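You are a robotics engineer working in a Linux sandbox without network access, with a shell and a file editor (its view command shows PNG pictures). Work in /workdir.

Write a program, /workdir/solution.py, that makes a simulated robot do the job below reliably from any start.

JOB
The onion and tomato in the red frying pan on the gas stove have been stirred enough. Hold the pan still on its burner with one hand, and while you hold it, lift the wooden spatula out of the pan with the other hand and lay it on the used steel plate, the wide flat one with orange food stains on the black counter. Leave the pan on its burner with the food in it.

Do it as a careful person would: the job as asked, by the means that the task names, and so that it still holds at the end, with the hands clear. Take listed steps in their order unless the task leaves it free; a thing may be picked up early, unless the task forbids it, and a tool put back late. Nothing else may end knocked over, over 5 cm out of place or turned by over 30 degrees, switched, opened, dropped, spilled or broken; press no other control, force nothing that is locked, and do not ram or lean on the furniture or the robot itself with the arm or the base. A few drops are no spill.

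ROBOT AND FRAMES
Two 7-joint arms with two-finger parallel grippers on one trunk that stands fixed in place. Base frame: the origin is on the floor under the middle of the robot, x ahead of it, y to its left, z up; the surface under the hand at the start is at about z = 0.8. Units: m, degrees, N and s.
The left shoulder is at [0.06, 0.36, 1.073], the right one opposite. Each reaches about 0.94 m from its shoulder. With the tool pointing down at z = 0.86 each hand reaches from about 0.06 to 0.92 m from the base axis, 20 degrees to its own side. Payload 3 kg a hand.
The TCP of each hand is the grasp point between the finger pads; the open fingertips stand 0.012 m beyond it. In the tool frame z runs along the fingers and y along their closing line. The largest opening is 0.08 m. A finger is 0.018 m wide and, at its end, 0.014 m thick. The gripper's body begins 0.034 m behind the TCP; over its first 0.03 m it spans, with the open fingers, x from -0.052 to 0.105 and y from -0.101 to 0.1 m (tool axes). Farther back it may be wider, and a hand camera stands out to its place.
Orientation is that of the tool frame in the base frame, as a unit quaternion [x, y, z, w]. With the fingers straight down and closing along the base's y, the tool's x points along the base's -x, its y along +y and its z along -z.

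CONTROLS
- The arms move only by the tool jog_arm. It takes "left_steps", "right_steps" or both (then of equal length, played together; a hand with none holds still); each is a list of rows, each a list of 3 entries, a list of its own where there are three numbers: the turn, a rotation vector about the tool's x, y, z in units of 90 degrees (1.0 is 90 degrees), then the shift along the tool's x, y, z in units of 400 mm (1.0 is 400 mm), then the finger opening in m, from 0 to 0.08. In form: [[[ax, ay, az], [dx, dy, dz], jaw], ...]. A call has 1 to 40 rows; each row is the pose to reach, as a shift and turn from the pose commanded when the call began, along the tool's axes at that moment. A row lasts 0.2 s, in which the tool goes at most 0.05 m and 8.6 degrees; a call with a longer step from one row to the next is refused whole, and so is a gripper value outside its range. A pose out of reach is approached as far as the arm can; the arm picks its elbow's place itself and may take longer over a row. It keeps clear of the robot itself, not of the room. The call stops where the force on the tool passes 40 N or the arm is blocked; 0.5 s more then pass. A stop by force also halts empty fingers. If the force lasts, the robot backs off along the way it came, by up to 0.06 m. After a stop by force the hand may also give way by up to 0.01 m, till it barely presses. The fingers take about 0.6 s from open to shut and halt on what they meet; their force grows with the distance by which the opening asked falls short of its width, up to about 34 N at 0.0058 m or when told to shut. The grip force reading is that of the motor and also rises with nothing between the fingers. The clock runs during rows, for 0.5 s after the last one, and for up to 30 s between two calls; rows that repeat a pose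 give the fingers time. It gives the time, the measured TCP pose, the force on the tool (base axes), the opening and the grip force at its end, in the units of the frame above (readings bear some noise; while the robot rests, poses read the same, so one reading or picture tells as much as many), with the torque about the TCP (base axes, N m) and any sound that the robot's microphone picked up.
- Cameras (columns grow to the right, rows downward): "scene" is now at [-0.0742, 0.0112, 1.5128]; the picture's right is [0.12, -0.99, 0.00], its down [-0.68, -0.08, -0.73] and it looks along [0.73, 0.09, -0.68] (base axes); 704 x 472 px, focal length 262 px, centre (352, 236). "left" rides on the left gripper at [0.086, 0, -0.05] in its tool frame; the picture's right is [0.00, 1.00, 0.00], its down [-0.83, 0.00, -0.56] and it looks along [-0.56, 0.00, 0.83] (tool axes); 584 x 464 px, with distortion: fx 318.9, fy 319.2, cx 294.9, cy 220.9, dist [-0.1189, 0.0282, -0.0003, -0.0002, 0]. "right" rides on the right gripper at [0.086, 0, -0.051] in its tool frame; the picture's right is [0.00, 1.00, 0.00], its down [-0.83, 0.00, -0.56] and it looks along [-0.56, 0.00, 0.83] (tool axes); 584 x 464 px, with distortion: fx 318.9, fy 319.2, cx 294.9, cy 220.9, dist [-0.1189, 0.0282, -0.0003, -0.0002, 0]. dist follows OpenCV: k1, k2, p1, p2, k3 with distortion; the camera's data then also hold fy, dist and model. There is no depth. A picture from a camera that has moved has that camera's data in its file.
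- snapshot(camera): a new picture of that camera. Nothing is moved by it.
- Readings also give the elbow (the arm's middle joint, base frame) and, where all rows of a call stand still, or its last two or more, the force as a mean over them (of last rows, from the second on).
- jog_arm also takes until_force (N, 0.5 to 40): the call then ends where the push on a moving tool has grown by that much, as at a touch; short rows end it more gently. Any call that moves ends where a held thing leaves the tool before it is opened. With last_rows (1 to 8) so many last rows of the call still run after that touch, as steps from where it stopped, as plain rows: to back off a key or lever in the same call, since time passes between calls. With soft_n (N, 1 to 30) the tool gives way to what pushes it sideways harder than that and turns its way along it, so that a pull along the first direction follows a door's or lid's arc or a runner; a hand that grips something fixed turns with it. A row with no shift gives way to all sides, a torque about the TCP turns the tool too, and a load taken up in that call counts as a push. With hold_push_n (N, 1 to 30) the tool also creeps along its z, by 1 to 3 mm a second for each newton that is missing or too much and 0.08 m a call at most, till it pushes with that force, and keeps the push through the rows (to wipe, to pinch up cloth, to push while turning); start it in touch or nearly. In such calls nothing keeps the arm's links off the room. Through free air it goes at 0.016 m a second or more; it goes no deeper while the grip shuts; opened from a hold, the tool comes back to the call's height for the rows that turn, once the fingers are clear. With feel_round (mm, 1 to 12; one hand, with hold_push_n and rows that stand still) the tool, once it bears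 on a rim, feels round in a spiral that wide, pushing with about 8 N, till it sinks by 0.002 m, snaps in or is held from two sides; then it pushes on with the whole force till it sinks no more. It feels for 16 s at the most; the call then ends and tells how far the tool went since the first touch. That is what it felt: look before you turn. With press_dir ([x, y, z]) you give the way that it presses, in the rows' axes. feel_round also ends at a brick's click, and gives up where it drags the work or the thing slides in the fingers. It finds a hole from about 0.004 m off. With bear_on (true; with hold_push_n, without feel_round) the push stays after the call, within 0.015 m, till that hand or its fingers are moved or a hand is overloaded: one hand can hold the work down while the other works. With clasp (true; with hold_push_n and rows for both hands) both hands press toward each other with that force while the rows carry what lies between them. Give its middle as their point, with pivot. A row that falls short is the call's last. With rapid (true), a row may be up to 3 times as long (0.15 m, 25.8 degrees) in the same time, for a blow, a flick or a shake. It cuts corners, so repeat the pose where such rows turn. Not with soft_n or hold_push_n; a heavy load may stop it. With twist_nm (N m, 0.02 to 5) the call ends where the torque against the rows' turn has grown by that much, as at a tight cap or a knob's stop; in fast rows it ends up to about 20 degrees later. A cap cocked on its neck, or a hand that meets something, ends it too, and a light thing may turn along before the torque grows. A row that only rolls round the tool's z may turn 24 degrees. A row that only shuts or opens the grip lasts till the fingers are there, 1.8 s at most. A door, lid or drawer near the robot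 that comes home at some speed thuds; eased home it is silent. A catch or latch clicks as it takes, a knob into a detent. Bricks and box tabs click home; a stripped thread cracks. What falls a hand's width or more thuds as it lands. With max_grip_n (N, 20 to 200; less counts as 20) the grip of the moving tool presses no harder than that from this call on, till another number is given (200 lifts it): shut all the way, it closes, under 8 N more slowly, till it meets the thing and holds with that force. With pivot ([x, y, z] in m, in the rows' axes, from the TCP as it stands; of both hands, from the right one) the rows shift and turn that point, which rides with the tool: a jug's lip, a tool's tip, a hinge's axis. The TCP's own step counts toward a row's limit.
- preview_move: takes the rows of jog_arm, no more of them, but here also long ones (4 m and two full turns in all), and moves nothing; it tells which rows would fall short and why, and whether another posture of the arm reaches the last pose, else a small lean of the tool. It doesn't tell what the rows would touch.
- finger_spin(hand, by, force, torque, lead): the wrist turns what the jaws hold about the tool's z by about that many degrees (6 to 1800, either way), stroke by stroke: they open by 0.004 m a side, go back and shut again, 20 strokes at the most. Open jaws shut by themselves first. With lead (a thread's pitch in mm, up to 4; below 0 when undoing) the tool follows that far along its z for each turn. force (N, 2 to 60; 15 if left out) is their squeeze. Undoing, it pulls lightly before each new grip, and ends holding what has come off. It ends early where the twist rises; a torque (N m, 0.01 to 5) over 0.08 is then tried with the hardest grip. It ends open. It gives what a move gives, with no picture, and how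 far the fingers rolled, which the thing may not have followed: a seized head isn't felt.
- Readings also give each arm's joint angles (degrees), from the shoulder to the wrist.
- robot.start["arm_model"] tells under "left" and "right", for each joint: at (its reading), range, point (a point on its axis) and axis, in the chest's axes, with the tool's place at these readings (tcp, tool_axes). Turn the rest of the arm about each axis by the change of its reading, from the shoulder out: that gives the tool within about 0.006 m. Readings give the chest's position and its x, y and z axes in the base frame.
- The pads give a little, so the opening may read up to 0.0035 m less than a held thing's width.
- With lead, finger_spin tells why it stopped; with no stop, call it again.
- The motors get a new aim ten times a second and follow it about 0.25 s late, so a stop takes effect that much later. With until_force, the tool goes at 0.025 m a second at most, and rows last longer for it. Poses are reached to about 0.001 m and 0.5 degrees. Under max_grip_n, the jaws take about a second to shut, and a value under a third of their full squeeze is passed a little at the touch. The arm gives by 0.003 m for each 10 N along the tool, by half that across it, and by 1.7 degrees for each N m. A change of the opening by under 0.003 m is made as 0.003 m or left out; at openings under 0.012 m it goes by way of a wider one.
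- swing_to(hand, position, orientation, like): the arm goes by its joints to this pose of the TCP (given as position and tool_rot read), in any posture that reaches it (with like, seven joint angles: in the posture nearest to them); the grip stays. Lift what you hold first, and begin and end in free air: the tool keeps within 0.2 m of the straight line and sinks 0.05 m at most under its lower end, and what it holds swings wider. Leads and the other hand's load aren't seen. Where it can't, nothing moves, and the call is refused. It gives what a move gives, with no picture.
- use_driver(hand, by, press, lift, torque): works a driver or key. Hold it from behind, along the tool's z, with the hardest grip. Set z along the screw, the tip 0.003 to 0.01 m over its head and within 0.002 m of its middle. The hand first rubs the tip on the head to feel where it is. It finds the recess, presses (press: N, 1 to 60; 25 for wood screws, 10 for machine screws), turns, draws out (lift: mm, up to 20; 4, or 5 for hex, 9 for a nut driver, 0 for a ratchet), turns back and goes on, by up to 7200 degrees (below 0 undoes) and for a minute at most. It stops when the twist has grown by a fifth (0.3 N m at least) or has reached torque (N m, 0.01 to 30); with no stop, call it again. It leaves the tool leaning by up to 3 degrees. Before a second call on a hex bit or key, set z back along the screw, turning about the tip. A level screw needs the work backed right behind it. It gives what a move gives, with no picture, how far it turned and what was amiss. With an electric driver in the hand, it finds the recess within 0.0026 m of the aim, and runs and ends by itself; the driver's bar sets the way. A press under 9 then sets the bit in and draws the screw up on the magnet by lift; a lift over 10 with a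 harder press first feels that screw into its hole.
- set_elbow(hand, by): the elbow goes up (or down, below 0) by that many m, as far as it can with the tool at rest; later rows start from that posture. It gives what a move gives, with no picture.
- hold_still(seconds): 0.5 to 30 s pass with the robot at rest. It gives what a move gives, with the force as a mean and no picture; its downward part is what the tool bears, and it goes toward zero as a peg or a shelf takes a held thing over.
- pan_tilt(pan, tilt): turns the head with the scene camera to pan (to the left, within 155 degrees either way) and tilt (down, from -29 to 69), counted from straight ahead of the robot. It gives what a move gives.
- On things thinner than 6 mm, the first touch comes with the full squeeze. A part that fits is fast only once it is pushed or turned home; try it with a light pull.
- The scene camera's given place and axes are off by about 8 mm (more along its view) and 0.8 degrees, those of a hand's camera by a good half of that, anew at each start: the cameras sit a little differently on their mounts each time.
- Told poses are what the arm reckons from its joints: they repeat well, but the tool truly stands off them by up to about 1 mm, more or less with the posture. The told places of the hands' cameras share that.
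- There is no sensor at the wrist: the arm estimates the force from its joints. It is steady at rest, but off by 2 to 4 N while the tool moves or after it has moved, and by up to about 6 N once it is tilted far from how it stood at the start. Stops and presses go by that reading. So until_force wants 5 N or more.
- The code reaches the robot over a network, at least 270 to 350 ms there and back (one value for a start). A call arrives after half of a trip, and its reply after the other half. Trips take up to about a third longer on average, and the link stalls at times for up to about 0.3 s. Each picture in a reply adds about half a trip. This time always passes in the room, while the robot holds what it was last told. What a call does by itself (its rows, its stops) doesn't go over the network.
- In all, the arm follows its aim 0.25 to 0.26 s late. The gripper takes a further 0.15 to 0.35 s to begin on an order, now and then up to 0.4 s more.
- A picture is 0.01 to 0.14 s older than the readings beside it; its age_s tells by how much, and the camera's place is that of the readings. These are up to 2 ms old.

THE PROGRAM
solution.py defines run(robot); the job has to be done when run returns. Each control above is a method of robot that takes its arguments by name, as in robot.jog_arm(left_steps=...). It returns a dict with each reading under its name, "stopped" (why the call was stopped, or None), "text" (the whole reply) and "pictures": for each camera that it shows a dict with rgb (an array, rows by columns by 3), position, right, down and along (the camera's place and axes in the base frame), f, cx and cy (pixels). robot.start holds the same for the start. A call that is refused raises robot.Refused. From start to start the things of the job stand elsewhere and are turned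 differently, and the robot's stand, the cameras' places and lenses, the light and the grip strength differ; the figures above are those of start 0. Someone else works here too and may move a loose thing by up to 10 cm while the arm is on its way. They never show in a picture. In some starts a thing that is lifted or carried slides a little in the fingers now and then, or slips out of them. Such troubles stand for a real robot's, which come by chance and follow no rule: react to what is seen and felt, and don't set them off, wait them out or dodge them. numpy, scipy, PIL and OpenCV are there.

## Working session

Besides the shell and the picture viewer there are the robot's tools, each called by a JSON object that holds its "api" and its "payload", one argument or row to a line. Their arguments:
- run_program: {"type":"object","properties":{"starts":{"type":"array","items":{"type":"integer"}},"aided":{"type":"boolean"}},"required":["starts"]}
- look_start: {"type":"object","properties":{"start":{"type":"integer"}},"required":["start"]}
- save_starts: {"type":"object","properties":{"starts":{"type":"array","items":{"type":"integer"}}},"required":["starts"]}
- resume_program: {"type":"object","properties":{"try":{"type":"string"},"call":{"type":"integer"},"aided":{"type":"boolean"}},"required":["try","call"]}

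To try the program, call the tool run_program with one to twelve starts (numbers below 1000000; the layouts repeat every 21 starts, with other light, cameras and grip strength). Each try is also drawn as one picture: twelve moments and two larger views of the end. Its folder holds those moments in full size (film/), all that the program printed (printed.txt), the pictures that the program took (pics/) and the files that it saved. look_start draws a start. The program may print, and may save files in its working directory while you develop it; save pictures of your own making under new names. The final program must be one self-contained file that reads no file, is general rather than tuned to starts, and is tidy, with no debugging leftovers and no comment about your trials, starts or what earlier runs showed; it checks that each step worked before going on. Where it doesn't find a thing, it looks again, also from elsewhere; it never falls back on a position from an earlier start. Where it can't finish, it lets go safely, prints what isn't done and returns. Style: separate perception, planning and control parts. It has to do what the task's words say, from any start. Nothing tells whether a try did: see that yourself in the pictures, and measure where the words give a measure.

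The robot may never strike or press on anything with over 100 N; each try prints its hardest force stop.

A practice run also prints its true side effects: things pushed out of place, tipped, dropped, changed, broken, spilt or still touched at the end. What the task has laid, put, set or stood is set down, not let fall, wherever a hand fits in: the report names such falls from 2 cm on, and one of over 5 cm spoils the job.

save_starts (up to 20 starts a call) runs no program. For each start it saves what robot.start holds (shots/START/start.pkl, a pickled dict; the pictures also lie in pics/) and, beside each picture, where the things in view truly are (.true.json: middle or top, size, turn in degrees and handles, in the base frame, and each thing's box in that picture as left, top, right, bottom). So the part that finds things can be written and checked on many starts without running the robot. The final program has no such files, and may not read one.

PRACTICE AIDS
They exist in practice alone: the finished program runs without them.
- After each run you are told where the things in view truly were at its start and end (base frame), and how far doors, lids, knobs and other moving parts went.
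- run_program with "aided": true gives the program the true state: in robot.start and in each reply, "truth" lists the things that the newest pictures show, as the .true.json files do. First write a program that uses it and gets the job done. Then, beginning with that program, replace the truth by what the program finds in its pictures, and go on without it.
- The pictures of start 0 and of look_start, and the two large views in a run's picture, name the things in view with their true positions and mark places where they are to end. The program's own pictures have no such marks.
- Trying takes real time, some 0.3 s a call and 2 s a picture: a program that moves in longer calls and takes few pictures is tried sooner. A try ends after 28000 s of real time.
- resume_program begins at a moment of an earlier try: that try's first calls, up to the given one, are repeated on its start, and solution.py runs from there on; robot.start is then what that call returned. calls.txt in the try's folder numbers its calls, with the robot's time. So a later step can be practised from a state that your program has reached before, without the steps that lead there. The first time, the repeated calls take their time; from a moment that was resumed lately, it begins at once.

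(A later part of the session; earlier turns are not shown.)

{"api": "run_program", "payload": {
  "starts": [210,211,213,215,216,217,218,219,220,226,228,229]
}}

```text
start 210: the program ran to its end; ended at 63 s after 33 calls; force stops 0; side effects: none; picture: runs/017_start210/film.png
truly, at the start (base frame, m): red frying pan middle [0.799, 0.096, 0.978], turned 155.0 degrees; wooden spatula middle [0.774, 0.039, 0.995], turned 39.0 degrees; used steel plate middle [0.547, -0.168, 0.811], turned -33.0 degrees; steel pot lid middle [0.874, -0.307, 1.074], turned -90.0 degrees; right burner knob middle [0.707, -0.294, 0.868], turned to 0.0 degrees (shut 0.0, open 180.0); black cooking pot middle [0.874, -0.307, 1.002], turned -20.0 degrees; small steel bowl middle [0.771, -0.066, 0.933], turned -90.0 degrees; left burner knob middle [0.707, 0.05, 0.868], turned to 0.0 degrees (shut 0.0, open 180.0); chilli middle [0.78, 0.4, 0.816], turned -20.0 degrees
truly, at the end (base frame, m): red frying pan middle [0.798, 0.096, 0.978], turned 155.0 degrees; wooden spatula middle [0.528, -0.203, 0.819], turned 60.0 degrees; used steel plate middle [0.547, -0.168, 0.811], turned -33.0 degrees; left burner knob middle [0.707, 0.05, 0.868], turned to 0.0 degrees (shut 0.0, open 180.0); small steel bowl middle [0.771, -0.066, 0.933], turned -90.0 degrees; pan support middle [0.876, 0.054, 0.932], turned -90.0 degrees; right burner knob middle [0.707, -0.294, 0.868], turned to 0.0 degrees (shut 0.0, open 180.0); steel pot lid middle [0.874, -0.307, 1.074], turned -90.0 degrees; black cooking pot middle [0.874, -0.307, 1.002], turned -20.0 degrees; chilli middle [0.78, 0.4, 0.816], turned -20.0 degrees
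truly, parts that move: right burner knob turns from 0 (shut) to 180 (open) degrees: 0 at the start, 0 to 0 on the way, 0 at the end; left burner knob turns from 0 (shut) to 180 (open) degrees: 0 at the start, 0 to 0 on the way, 0 at the end
The spatula lies on the plate and the pan stands on its burner.

start 211: the program ran to its end; ended at 60 s after 33 calls; force stops 0; side effects: none; picture: runs/017_start211/film.png
truly, at the start (base frame, m): red frying pan middle [0.749, 0.096, 0.978], turned 155.0 degrees; wooden spatula middle [0.724, 0.039, 0.995], turned 39.0 degrees; used steel plate middle [0.396, 0.031, 0.811], turned -85.0 degrees; steel pot lid middle [0.824, -0.307, 1.074], turned -90.0 degrees; black cooking pot middle [0.824, -0.307, 1.002], turned -20.0 degrees; brass burner cap middle [0.826, -0.29, 0.933], turned -90.0 degrees; small steel bowl middle [0.721, -0.066, 0.933], turned -90.0 degrees; pan support middle [0.826, -0.29, 0.932], turned -90.0 degrees; right burner knob middle [0.657, -0.294, 0.868], turned to 0.0 degrees (shut 0.0, open 180.0)
truly, at the end (base frame, m): red frying pan middle [0.748, 0.095, 0.978], turned 155.0 degrees; wooden spatula middle [0.376, -0.001, 0.819], turned 61.0 degrees; used steel plate middle [0.396, 0.031, 0.811], turned -85.0 degrees; left burner knob middle [0.657, 0.05, 0.868], turned to 0.0 degrees (shut 0.0, open 180.0); small steel bowl middle [0.721, -0.066, 0.933], turned -90.0 degrees; pan support middle [0.826, 0.054, 0.932], turned -90.0 degrees; right burner knob middle [0.657, -0.294, 0.868], turned to 0.0 degrees (shut 0.0, open 180.0); steel pot lid middle [0.824, -0.307, 1.074], turned -90.0 degrees; black cooking pot middle [0.824, -0.307, 1.002], turned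 -20.0 degrees; chilli middle [0.73, 0.4, 0.816], turned -20.0 degrees
truly, parts that move: right burner knob turns from 0 (shut) to 180 (open) degrees: 0 at the start, 0 to 0 on the way, 0 at the end; left burner knob turns from 0 (shut) to 180 (open) degrees: 0 at the start, 0 to 0 on the way, 0 at the end; right vessel cupboard door turns from 0 (shut) to 108 (open) degrees: 0 at the start, 0 to 0 on the way, 0 at the end
The spatula lies on the plate and the pan stands on its burner.

start 213: the program ran to its end; ended at 63 s after 33 calls; force stops 0; side effects: none; picture: runs/017_start213/film.png
truly, at the start (base frame, m): red frying pan middle [0.749, 0.046, 0.978], turned 155.0 degrees; wooden spatula middle [0.724, -0.011, 0.995], turned 39.0 degrees; used steel plate middle [0.459, -0.113, 0.811], turned -11.0 degrees; small steel bowl middle [0.721, -0.116, 0.933], turned -90.0 degrees; steel pot lid middle [0.824, -0.357, 1.074], turned -90.0 degrees; right burner knob middle [0.657, -0.344, 0.868], turned to 0.0 degrees (shut 0.0, open 180.0); left burner knob middle [0.657, 0.0, 0.868], turned to 0.0 degrees (shut 0.0, open 180.0); black cooking pot middle [0.824, -0.357, 1.002], turned -20.0 degrees; brass burner cap middle [0.826, -0.34, 0.933], turned -90.0 degrees; pan support middle [0.826, -0.34, 0.932], turned -90.0 degrees; pan support middle [0.826, 0.004, 0.932], turned -90.0 degrees
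truly, at the end (base frame, m): red frying pan middle [0.749, 0.047, 0.978], turned 155.0 degrees; wooden spatula middle [0.438, -0.144, 0.819], turned 61.0 degrees; used steel plate middle [0.459, -0.113, 0.811], turned -11.0 degrees; left burner knob middle [0.657, 0.0, 0.868], turned to 0.0 degrees (shut 0.0, open 180.0); small steel bowl middle [0.721, -0.116, 0.933], turned -90.0 degrees; pan support middle [0.826, 0.004, 0.932], turned -90.0 degrees; right burner knob middle [0.657, -0.344, 0.868], turned to 0.0 degrees (shut 0.0, open 180.0); steel pot lid middle [0.824, -0.357, 1.074], turned -90.0 degrees; black cooking pot middle [0.824, -0.357, 1.002], turned -20.0 degrees; chilli middle [0.73, 0.35, 0.816], turned -20.0 degrees
truly, parts that move: right burner knob turns from 0 (shut) to 180 (open) degrees: 0 at the start, 0 to 0 on the way, 0 at the end; left burner knob turns from 0 (shut) to 180 (open) degrees: 0 at the start, 0 to 0 on the way, 0 at the end
The spatula lies on the plate and the pan stands on its burner.

start 215: the program ran to its end; ended at 62 s after 33 calls; force stops 0; side effects: none; picture: runs/017_start215/film.png
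truly, at the start (base frame, m): red frying pan middle [0.749, 0.046, 0.978], turned 155.0 degrees; wooden spatula middle [0.724, -0.011, 0.995], turned 39.0 degrees; used steel plate middle [0.444, 0.118, 0.811], turned 77.0 degrees; small steel bowl middle [0.721, -0.116, 0.933], turned -90.0 degrees; steel pot lid middle [0.824, -0.357, 1.074], turned -90.0 degrees; chilli middle [0.73, 0.35, 0.816], turned -20.0 degrees; chilli middle [0.745, 0.385, 0.816], turned -14.0 degrees; black cooking pot middle [0.824, -0.357, 1.002], turned -20.0 degrees; left burner knob middle [0.657, 0.0, 0.868], turned to 0.0 degrees (shut 0.0, open 180.0); jackfruit seed middle [0.613, 0.558, 0.81], turned -7.0 degrees; jackfruit seed middle [0.578, 0.565, 0.811], turned -47.0 degrees; jackfruit seed middle [0.6, 0.573, 0.812], turned 0.0 degrees; jackfruit seed middle [0.624, 0.577, 0.813], turned 125.0 degrees; right burner knob middle [0.657, -0.344, 0.868], turned to 0.0 degrees (shut 0.0, open 180.0); jackfruit seed bowl middle [0.61, 0.595, 0.825], turned -90.0 degrees; jackfruit seed middle [0.649, 0.573, 0.81], turned 65.0 degrees
truly, at the end (base frame, m): red frying pan middle [0.749, 0.046, 0.978], turned 155.0 degrees; wooden spatula middle [0.425, 0.087, 0.819], turned 60.0 degrees; used steel plate middle [0.444, 0.118, 0.811], turned 77.0 degrees; left burner knob middle [0.657, 0.0, 0.868], turned to 0.0 degrees (shut 0.0, open 180.0); small steel bowl middle [0.721, -0.116, 0.933], turned -90.0 degrees; pan support middle [0.826, 0.004, 0.932], turned -90.0 degrees; right burner knob middle [0.657, -0.344, 0.868], turned to 0.0 degrees (shut 0.0, open 180.0); steel pot lid middle [0.824, -0.357, 1.074], turned -90.0 degrees; black cooking pot middle [0.824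, -0.357, 1.002], turned -20.0 degrees; chilli middle [0.73, 0.35, 0.816], turned -20.0 degrees
truly, parts that move: left burner knob turns from 0 (shut) to 180 (open) degrees: 0 at the start, 0 to 0 on the way, 0 at the end; right burner knob turns from 0 (shut) to 180 (open) degrees: 0 at the start, 0 to 0 on the way, 0 at the end; right vessel cupboard door turns from 0 (shut) to 108 (open) degrees: 0 at the start, 0 to 0 on the way, 0 at the end
The spatula lies on the plate and the pan stands on its burner.

start 216: the program ran to its end; ended at 63 s after 33 calls; force stops 0; side effects: none; picture: runs/017_start216/film.png
truly, at the start (base frame, m): red frying pan middle [0.799, 0.096, 0.978], turned 155.0 degrees; wooden spatula middle [0.774, 0.039, 0.995], turned 39.0 degrees; used steel plate middle [0.422, -0.002, 0.811], turned 168.0 degrees; steel pot lid middle [0.874, -0.307, 1.074], turned -90.0 degrees; black cooking pot middle [0.874, -0.307, 1.002], turned -20.0 degrees; small steel bowl middle [0.771, -0.066, 0.933], turned -90.0 degrees; right burner knob middle [0.707, -0.294, 0.868], turned to 0.0 degrees (shut 0.0, open 180.0); pan support middle [0.876, -0.29, 0.932], turned -90.0 degrees; left burner knob middle [0.707, 0.05, 0.868], turned to 0.0 degrees (shut 0.0, open 180.0); pan support middle [0.876, 0.054, 0.932], turned -90.0 degrees; chilli middle [0.78, 0.4, 0.816], turned -20.0 degrees
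truly, at the end (base frame, m): red frying pan middle [0.799, 0.096, 0.978], turned 155.0 degrees; wooden spatula middle [0.402, -0.036, 0.819], turned 60.0 degrees; used steel plate middle [0.422, -0.002, 0.811], turned 168.0 degrees; left burner knob middle [0.707, 0.05, 0.868], turned to 0.0 degrees (shut 0.0, open 180.0); small steel bowl middle [0.771, -0.066, 0.933], turned -90.0 degrees; pan support middle [0.876, 0.054, 0.932], turned -90.0 degrees; right burner knob middle [0.707, -0.294, 0.868], turned to 0.0 degrees (shut 0.0, open 180.0); steel pot lid middle [0.874, -0.307, 1.074], turned -90.0 degrees; black cooking pot middle [0.874, -0.307, 1.002], turned -20.0 degrees; chilli middle [0.78, 0.4, 0.816], turned -20.0 degrees
truly, parts that move: right burner knob turns from 0 (shut) to 180 (open) degrees: 0 at the start, 0 to 0 on the way, 0 at the end; left burner knob turns from 0 (shut) to 180 (open) degrees: 0 at the start, 0 to 0 on the way, 0 at the end; right vessel cupboard door turns from 0 (shut) to 108 (open) degrees: 0 at the start, 0 to 0 on the way, 0 at the end
The spatula lies on the plate and the pan stands on its burner.

start 217: the program ran to its end; ended at 63 s after 33 calls; force stops 0; side effects: none; picture: runs/017_start217/film.png
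truly, at the start (base frame, m): red frying pan middle [0.699, 0.146, 0.978], turned 155.0 degrees; wooden spatula middle [0.674, 0.089, 0.995], turned 39.0 degrees; used steel plate middle [0.332, 0.046, 0.811], turned -150.0 degrees; steel pot lid middle [0.774, -0.257, 1.074], turned -90.0 degrees; black cooking pot middle [0.774, -0.257, 1.002], turned -20.0 degrees; right burner knob middle [0.607, -0.244, 0.868], turned to 0.0 degrees (shut 0.0, open 180.0); brass burner cap middle [0.776, -0.24, 0.933], turned -90.0 degrees; small steel bowl middle [0.671, -0.016, 0.933], turned -90.0 degrees; pan support middle [0.776, -0.24, 0.932], turned -90.0 degrees; left burner knob middle [0.607, 0.1, 0.868], turned to 0.0 degrees (shut 0.0, open 180.0); pan support middle [0.776, 0.104, 0.932], turned -90.0 degrees; sponge middle [0.51, -0.45, 0.816]
truly, at the end (base frame, m): red frying pan middle [0.698, 0.145, 0.978], turned 155.0 degrees; wooden spatula middle [0.312, 0.011, 0.819], turned 60.0 degrees; used steel plate middle [0.332, 0.046, 0.811], turned -150.0 degrees; left burner knob middle [0.607, 0.1, 0.868], turned to 0.0 degrees (shut 0.0, open 180.0); small steel bowl middle [0.671, -0.016, 0.933], turned -90.0 degrees; pan support middle [0.776, 0.104, 0.932], turned -90.0 degrees; right burner knob middle [0.607, -0.244, 0.868], turned to 0.0 degrees (shut 0.0, open 180.0); steel pot lid middle [0.774, -0.257, 1.074], turned -90.0 degrees; black cooking pot middle [0.774, -0.257, 1.002], turned -20.0 degrees; chilli middle [0.68, 0.45, 0.816], turned -20.0 degrees
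truly, parts that move: right burner knob turns from 0 (shut) to 180 (open) degrees: 0 at the start, 0 to 0 on the way, 0 at the end; left burner knob turns from 0 (shut) to 180 (open) degrees: 0 at the start, 0 to 0 on the way, 0 at the end; right vessel cupboard door turns from 0 (shut) to 108 (open) degrees: 0 at the start, 0 to 0 on the way, 0 at the end
The spatula lies on the plate and the pan stands on its burner.

start 218: the program ran to its end; ended at 60 s after 33 calls; force stops 0; side effects: none; picture: runs/017_start218/film.png
truly, at the start (base frame, m): red frying pan middle [0.799, 0.046, 0.978], turned 155.0 degrees; wooden spatula middle [0.774, -0.011, 0.995], turned 39.0 degrees; used steel plate middle [0.529, -0.199, 0.811], turned 117.0 degrees; right burner knob middle [0.707, -0.344, 0.868], turned to 0.0 degrees (shut 0.0, open 180.0); small steel bowl middle [0.771, -0.116, 0.933], turned -90.0 degrees; left burner knob middle [0.707, 0.0, 0.868], turned to 0.0 degrees (shut 0.0, open 180.0); steel pot lid middle [0.874, -0.357, 1.074], turned -90.0 degrees; black cooking pot middle [0.874, -0.357, 1.002], turned -20.0 degrees
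truly, at the end (base frame, m): red frying pan middle [0.799, 0.046, 0.978], turned 155.0 degrees; wooden spatula middle [0.511, -0.233, 0.819], turned 60.0 degrees; used steel plate middle [0.529, -0.199, 0.811], turned 117.0 degrees; left burner knob middle [0.707, 0.0, 0.868], turned to 0.0 degrees (shut 0.0, open 180.0); small steel bowl middle [0.771, -0.116, 0.933], turned -90.0 degrees; pan support middle [0.876, 0.004, 0.932], turned -90.0 degrees; right burner knob middle [0.707, -0.344, 0.868], turned to 0.0 degrees (shut 0.0, open 180.0); steel pot lid middle [0.874, -0.357, 1.074], turned -90.0 degrees; black cooking pot middle [0.874, -0.357, 1.002], turned -20.0 degrees; chilli middle [0.78, 0.35, 0.816], turned -20.0 degrees
truly, parts that move: right burner knob turns from 0 (shut) to 180 (open) degrees: 0 at the start, 0 to 0 on the way, 0 at the end; left burner knob turns from 0 (shut) to 180 (open) degrees: 0 at the start, 0 to 0 on the way, 0 at the end
The spatula lies on the plate and the pan stands on its burner.

start 219: the program ran to its end; ended at 67 s after 33 calls; force stops 0; side effects: none; picture: runs/017_start219/film.png
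truly, at the start (base frame, m): red frying pan middle [0.749, 0.046, 0.978], turned 155.0 degrees; wooden spatula middle [0.724, -0.011, 0.995], turned 39.0 degrees; used steel plate middle [0.39, 0.08, 0.811], turned -127.0 degrees; small steel bowl middle [0.721, -0.116, 0.933], turned -90.0 degrees; steel pot lid middle [0.824, -0.357, 1.074], turned -90.0 degrees; right burner knob middle [0.657, -0.344, 0.868], turned to 0.0 degrees (shut 0.0, open 180.0); black cooking pot middle [0.824, -0.357, 1.002], turned -20.0 degrees; left burner knob middle [0.657, 0.0, 0.868], turned to 0.0 degrees (shut 0.0, open 180.0); pan support middle [0.826, -0.34, 0.932], turned -90.0 degrees; chilli middle [0.73, 0.35, 0.816], turned -20.0 degrees; chilli middle [0.745, 0.385, 0.816], turned -14.0 degrees
truly, at the end (base frame, m): red frying pan middle [0.749, 0.046, 0.978], turned 155.0 degrees; wooden spatula middle [0.369, 0.046, 0.819], turned 60.0 degrees; used steel plate middle [0.39, 0.08, 0.811], turned -127.0 degrees; left burner knob middle [0.657, 0.0, 0.868], turned to 0.0 degrees (shut 0.0, open 180.0); small steel bowl middle [0.721, -0.116, 0.933], turned -90.0 degrees; pan support middle [0.826, 0.004, 0.932], turned -90.0 degrees; right burner knob middle [0.657, -0.344, 0.868], turned to 0.0 degrees (shut 0.0, open 180.0); steel pot lid middle [0.824, -0.357, 1.074], turned -90.0 degrees; black cooking pot middle [0.824, -0.357, 1.002], turned -20.0 degrees; chilli middle [0.73, 0.35, 0.816], turned -20.0 degrees
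truly, parts that move: right burner knob turns from 0 (shut) to 180 (open) degrees: 0 at the start, 0 to 0 on the way, 0 at the end; left burner knob turns from 0 (shut) to 180 (open) degrees: 0 at the start, 0 to 0 on the way, 0 at the end; right vessel cupboard door turns from 0 (shut) to 108 (open) degrees: 0 at the start, 0 to 0 on the way, 0 at the end
The spatula lies on the plate and the pan stands on its burner.

start 220: the program ran to its end; ended at 66 s after 34 calls; force stops 0; side effects: none; picture: runs/017_start220/film.png
truly, at the start (base frame, m): red frying pan middle [0.749, 0.046, 0.978], turned 155.0 degrees; wooden spatula middle [0.724, -0.011, 0.995], turned 39.0 degrees; used steel plate middle [0.4, 0.097, 0.811], turned -1.0 degrees; steel pot lid middle [0.824, -0.357, 1.074], turned -90.0 degrees; small steel bowl middle [0.721, -0.116, 0.933], turned -90.0 degrees; black cooking pot middle [0.824, -0.357, 1.002], turned -20.0 degrees; right burner knob middle [0.657, -0.344, 0.868], turned to 0.0 degrees (shut 0.0, open 180.0); pan support middle [0.826, -0.34, 0.932], turned -90.0 degrees; left burner knob middle [0.657, 0.0, 0.868], turned to 0.0 degrees (shut 0.0, open 180.0); pan support middle [0.826, 0.004, 0.932], turned -90.0 degrees; chilli middle [0.73, 0.35, 0.816], turned -20.0 degrees
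truly, at the end (base frame, m): red frying pan middle [0.749, 0.046, 0.978], turned 155.0 degrees; wooden spatula middle [0.381, 0.067, 0.819], turned 60.0 degrees; used steel plate middle [0.4, 0.097, 0.811], turned -1.0 degrees; left burner knob middle [0.657, 0.0, 0.868], turned to 0.0 degrees (shut 0.0, open 180.0); small steel bowl middle [0.721, -0.116, 0.933], turned -90.0 degrees; pan support middle [0.826, 0.004, 0.932], turned -90.0 degrees; right burner knob middle [0.657, -0.344, 0.868], turned to 0.0 degrees (shut 0.0, open 180.0); steel pot lid middle [0.824, -0.357, 1.074], turned -90.0 degrees; black cooking pot middle [0.824, -0.357, 1.002], turned -20.0 degrees; chilli middle [0.73, 0.35, 0.816], turned -20.0 degrees
truly, parts that move: right burner knob turns from 0 (shut) to 180 (open) degrees: 0 at the start, 0 to 0 on the way, 0 at the end; left burner knob turns from 0 (shut) to 180 (open) degrees: 0 at the start, 0 to 0 on the way, 0 at the end; right vessel cupboard door turns from 0 (shut) to 108 (open) degrees: 0 at the start, 0 to 0 on the way, 0 at the end
The spatula lies on the plate and the pan stands on its burner.

start 226: the program ran to its end; ended at 63 s after 33 calls; force stops 0; side effects: none; picture: runs/017_start226/film.png
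truly, at the start (base frame, m): red frying pan middle [0.749, 0.046, 0.978], turned 155.0 degrees; wooden spatula middle [0.724, -0.011, 0.995], turned 39.0 degrees; used steel plate middle [0.36, 0.049, 0.811], turned 180.0 degrees; steel pot lid middle [0.824, -0.357, 1.074], turned -90.0 degrees; black cooking pot middle [0.824, -0.357, 1.002], turned -20.0 degrees; small steel bowl middle [0.721, -0.116, 0.933], turned -90.0 degrees; chilli middle [0.73, 0.35, 0.816], turned -20.0 degrees; right burner knob middle [0.657, -0.344, 0.868], turned to 0.0 degrees (shut 0.0, open 180.0); chilli middle [0.745, 0.385, 0.816], turned -14.0 degrees; pan support middle [0.826, -0.34, 0.932], turned -90.0 degrees; yellow chopping board middle [0.8, 0.324, 0.804], turned -102.0 degrees; left burner knob middle [0.657, 0.0, 0.868], turned to 0.0 degrees (shut 0.0, open 180.0); jackfruit seed middle [0.613, 0.558, 0.81], turned -7.0 degrees; jackfruit seed middle [0.578, 0.565, 0.811], turned -47.0 degrees; jackfruit seed middle [0.6, 0.573, 0.812], turned 0.0 degrees; pan support middle [0.826, 0.004, 0.932], turned -90.0 degrees
truly, at the end (base frame, m): red frying pan middle [0.749, 0.045, 0.978], turned 155.0 degrees; wooden spatula middle [0.34, 0.017, 0.819], turned 60.0 degrees; used steel plate middle [0.36, 0.049, 0.811], turned 180.0 degrees; left burner knob middle [0.657, 0.0, 0.868], turned to 0.0 degrees (shut 0.0, open 180.0); small steel bowl middle [0.721, -0.116, 0.933], turned -90.0 degrees; pan support middle [0.826, 0.004, 0.932], turned -90.0 degrees; right burner knob middle [0.657, -0.344, 0.868], turned to 0.0 degrees (shut 0.0, open 180.0); steel pot lid middle [0.824, -0.357, 1.074], turned -90.0 degrees; black cooking pot middle [0.824, -0.357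, 1.002], turned -20.0 degrees; chilli middle [0.73, 0.35, 0.816], turned -20.0 degrees
truly, parts that move: right burner knob turns from 0 (shut) to 180 (open) degrees: 0 at the start, 0 to 0 on the way, 0 at the end; left burner knob turns from 0 (shut) to 180 (open) degrees: 0 at the start, 0 to 0 on the way, 0 at the end; right vessel cupboard door turns from 0 (shut) to 108 (open) degrees: 0 at the start, 0 to 0 on the way, 0 at the end
The spatula lies on the plate and the pan stands on its burner.

start 228: the program ran to its end; ended at 62 s after 33 calls; force stops 0; side effects: none; picture: runs/017_start228/film.png
truly, at the start (base frame, m): red frying pan middle [0.799, 0.096, 0.978], turned 155.0 degrees; wooden spatula middle [0.774, 0.039, 0.995], turned 39.0 degrees; used steel plate middle [0.543, -0.016, 0.811], turned -41.0 degrees; right burner knob middle [0.707, -0.294, 0.868], turned to 0.0 degrees (shut 0.0, open 180.0); small steel bowl middle [0.771, -0.066, 0.933], turned -90.0 degrees; steel pot lid middle [0.874, -0.307, 1.074], turned -90.0 degrees; black cooking pot middle [0.874, -0.307, 1.002], turned -20.0 degrees; left burner knob middle [0.707, 0.05, 0.868], turned to 0.0 degrees (shut 0.0, open 180.0); brass burner cap middle [0.876, -0.29, 0.933], turned -90.0 degrees; pan support middle [0.876, -0.29, 0.932], turned -90.0 degrees
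truly, at the end (base frame, m): red frying pan middle [0.799, 0.095, 0.978], turned 155.0 degrees; wooden spatula middle [0.522, -0.046, 0.819], turned 60.0 degrees; used steel plate middle [0.543, -0.016, 0.811], turned -41.0 degrees; left burner knob middle [0.707, 0.05, 0.868], turned to 0.0 degrees (shut 0.0, open 180.0); small steel bowl middle [0.771, -0.066, 0.933], turned -90.0 degrees; pan support middle [0.876, 0.054, 0.932], turned -90.0 degrees; right burner knob middle [0.707, -0.294, 0.868], turned to 0.0 degrees (shut 0.0, open 180.0); steel pot lid middle [0.874, -0.307, 1.074], turned -90.0 degrees; black cooking pot middle [0.874, -0.307, 1.002], turned -20.0 degrees; chilli middle [0.78, 0.4, 0.816], turned -20.0 degrees
truly, parts that move: right burner knob turns from 0 (shut) to 180 (open) degrees: 0 at the start, 0 to 0 on the way, 0 at the end; left burner knob turns from 0 (shut) to 180 (open) degrees: 0 at the start, 0 to 0 on the way, 0 at the end; right vessel cupboard door turns from 0 (shut) to 108 (open) degrees: 0 at the start, 0 to 0 on the way, 0 at the end
The spatula lies on the plate and the pan stands on its burner.

start 229: the program ran to its end; ended at 66 s after 35 calls; force stops 0; side effects: none; picture: runs/017_start229/film.png
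truly, at the start (base frame, m): red frying pan middle [0.749, 0.046, 0.978], turned 155.0 degrees; wooden spatula middle [0.724, -0.011, 0.995], turned 39.0 degrees; used steel plate middle [0.359, -0.225, 0.811], turned 168.0 degrees; steel pot lid middle [0.824, -0.357, 1.074], turned -90.0 degrees; black cooking pot middle [0.824, -0.357, 1.002], turned -20.0 degrees; right burner knob middle [0.657, -0.344, 0.868], turned to 0.0 degrees (shut 0.0, open 180.0); small steel bowl middle [0.721, -0.116, 0.933], turned -90.0 degrees; left burner knob middle [0.657, 0.0, 0.868], turned to 0.0 degrees (shut 0.0, open 180.0); brass burner cap middle [0.826, -0.34, 0.933], turned -90.0 degrees; pan support middle [0.826, -0.34, 0.932], turned -90.0 degrees; pan support middle [0.826, 0.004, 0.932], turned -90.0 degrees
truly, at the end (base frame, m): red frying pan middle [0.748, 0.045, 0.978], turned 155.0 degrees; wooden spatula middle [0.356, -0.262, 0.819], turned 90.0 degrees; used steel plate middle [0.359, -0.225, 0.811], turned 168.0 degrees; left burner knob middle [0.657, 0.0, 0.868], turned to 0.0 degrees (shut 0.0, open 180.0); small steel bowl middle [0.721, -0.116, 0.933], turned -90.0 degrees; pan support middle [0.826, 0.004, 0.932], turned -90.0 degrees; right burner knob middle [0.657, -0.344, 0.868], turned to 0.0 degrees (shut 0.0, open 180.0); steel pot lid middle [0.824, -0.357, 1.074], turned -90.0 degrees; black cooking pot middle [0.824, -0.357, 1.002], turned -20.0 degrees; chilli middle [0.73, 0.35, 0.816], turned -20.0 degrees
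truly, parts that move: right burner knob turns from 0 (shut) to 180 (open) degrees: 0 at the start, 0 to 0 on the way, 0 at the end; left burner knob turns from 0 (shut) to 180 (open) degrees: 0 at the start, 0 to 0 on the way, 0 at the end
The spatula lies on the plate and the pan stands on its burner.
```

View /workdir/runs/017_start229/film.png

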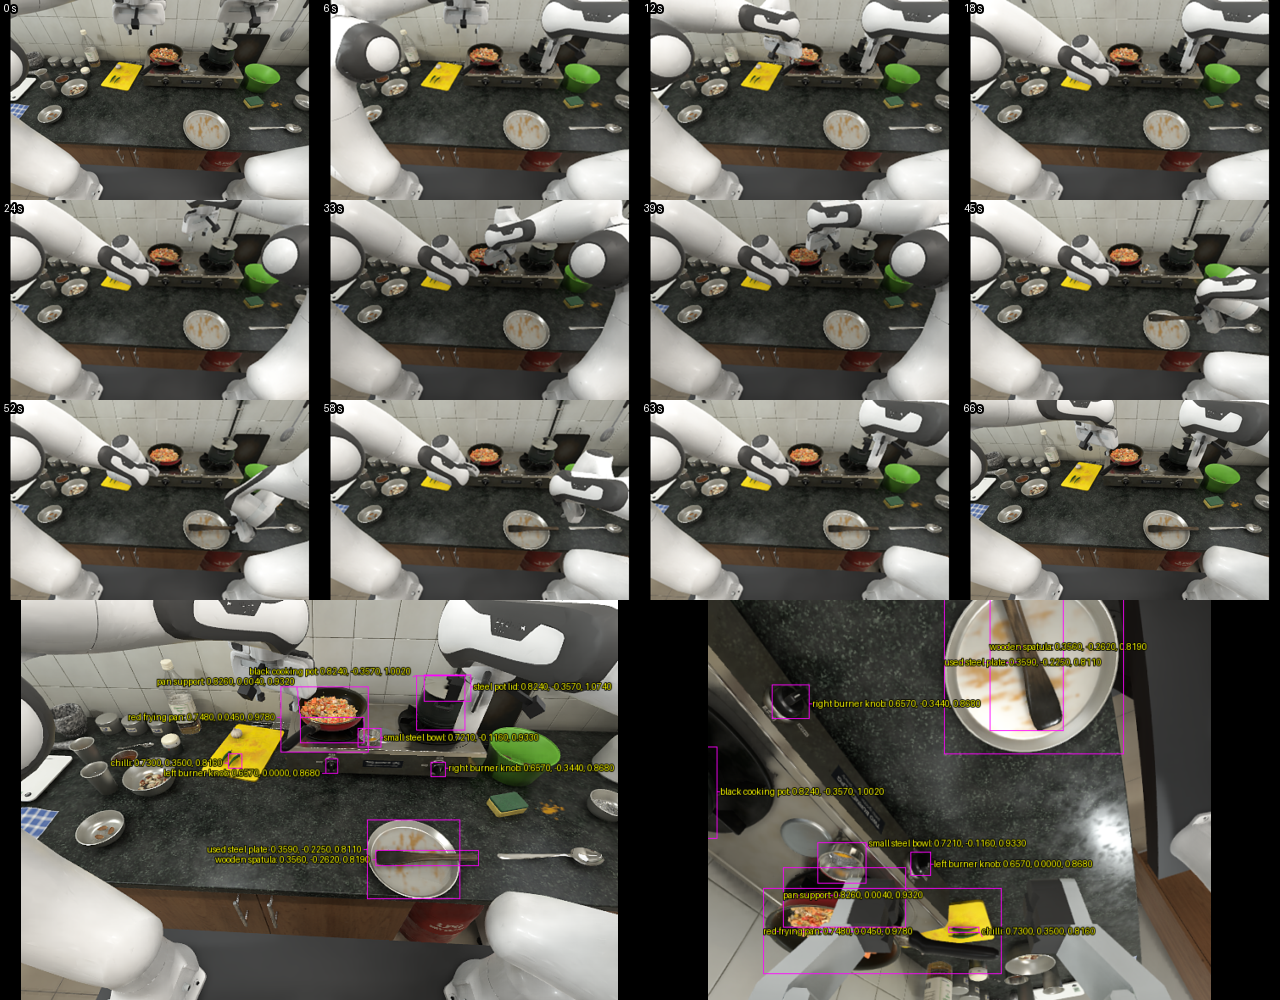

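```bash
cd /workdir && cp solution.py good_017.py && ls runs/017_start210 runs/017_start210/film && cat runs/017_start*/printed.txt | sort | uniq -c; python - <<'E'
import glob,cv2,numpy as np
ims=[]
for d in sorted(glob.glob('runs/017_start*')):
    im=cv2.imread(d+'/film.png'); h,w=im.shape[:2]
    c=im[600:,:640].copy(); cv2.putText(c,d[-3:],(30,30),0,1,(0,255,255),2); ims.append(c)
rows=[np.hstack(ims[i:i+3]) for i in range(0,12,3)]
cv2.imwrite('view/ends.png',np.vstack(rows))
E
```

```text
runs/017_start210:
calls.txt
film
film.png
pics
printed.txt
solution.py

runs/017_start210/film:
00_0s.png
01_6s.png
02_11s.png
03_17s.png
04_22s.png
05_31s.png
06_31s.png
07_38s.png
08_45s.png
09_52s.png
10_58s.png
11_63s.png
     12 The spatula lies on the plate and the pan stands on its burner.
```

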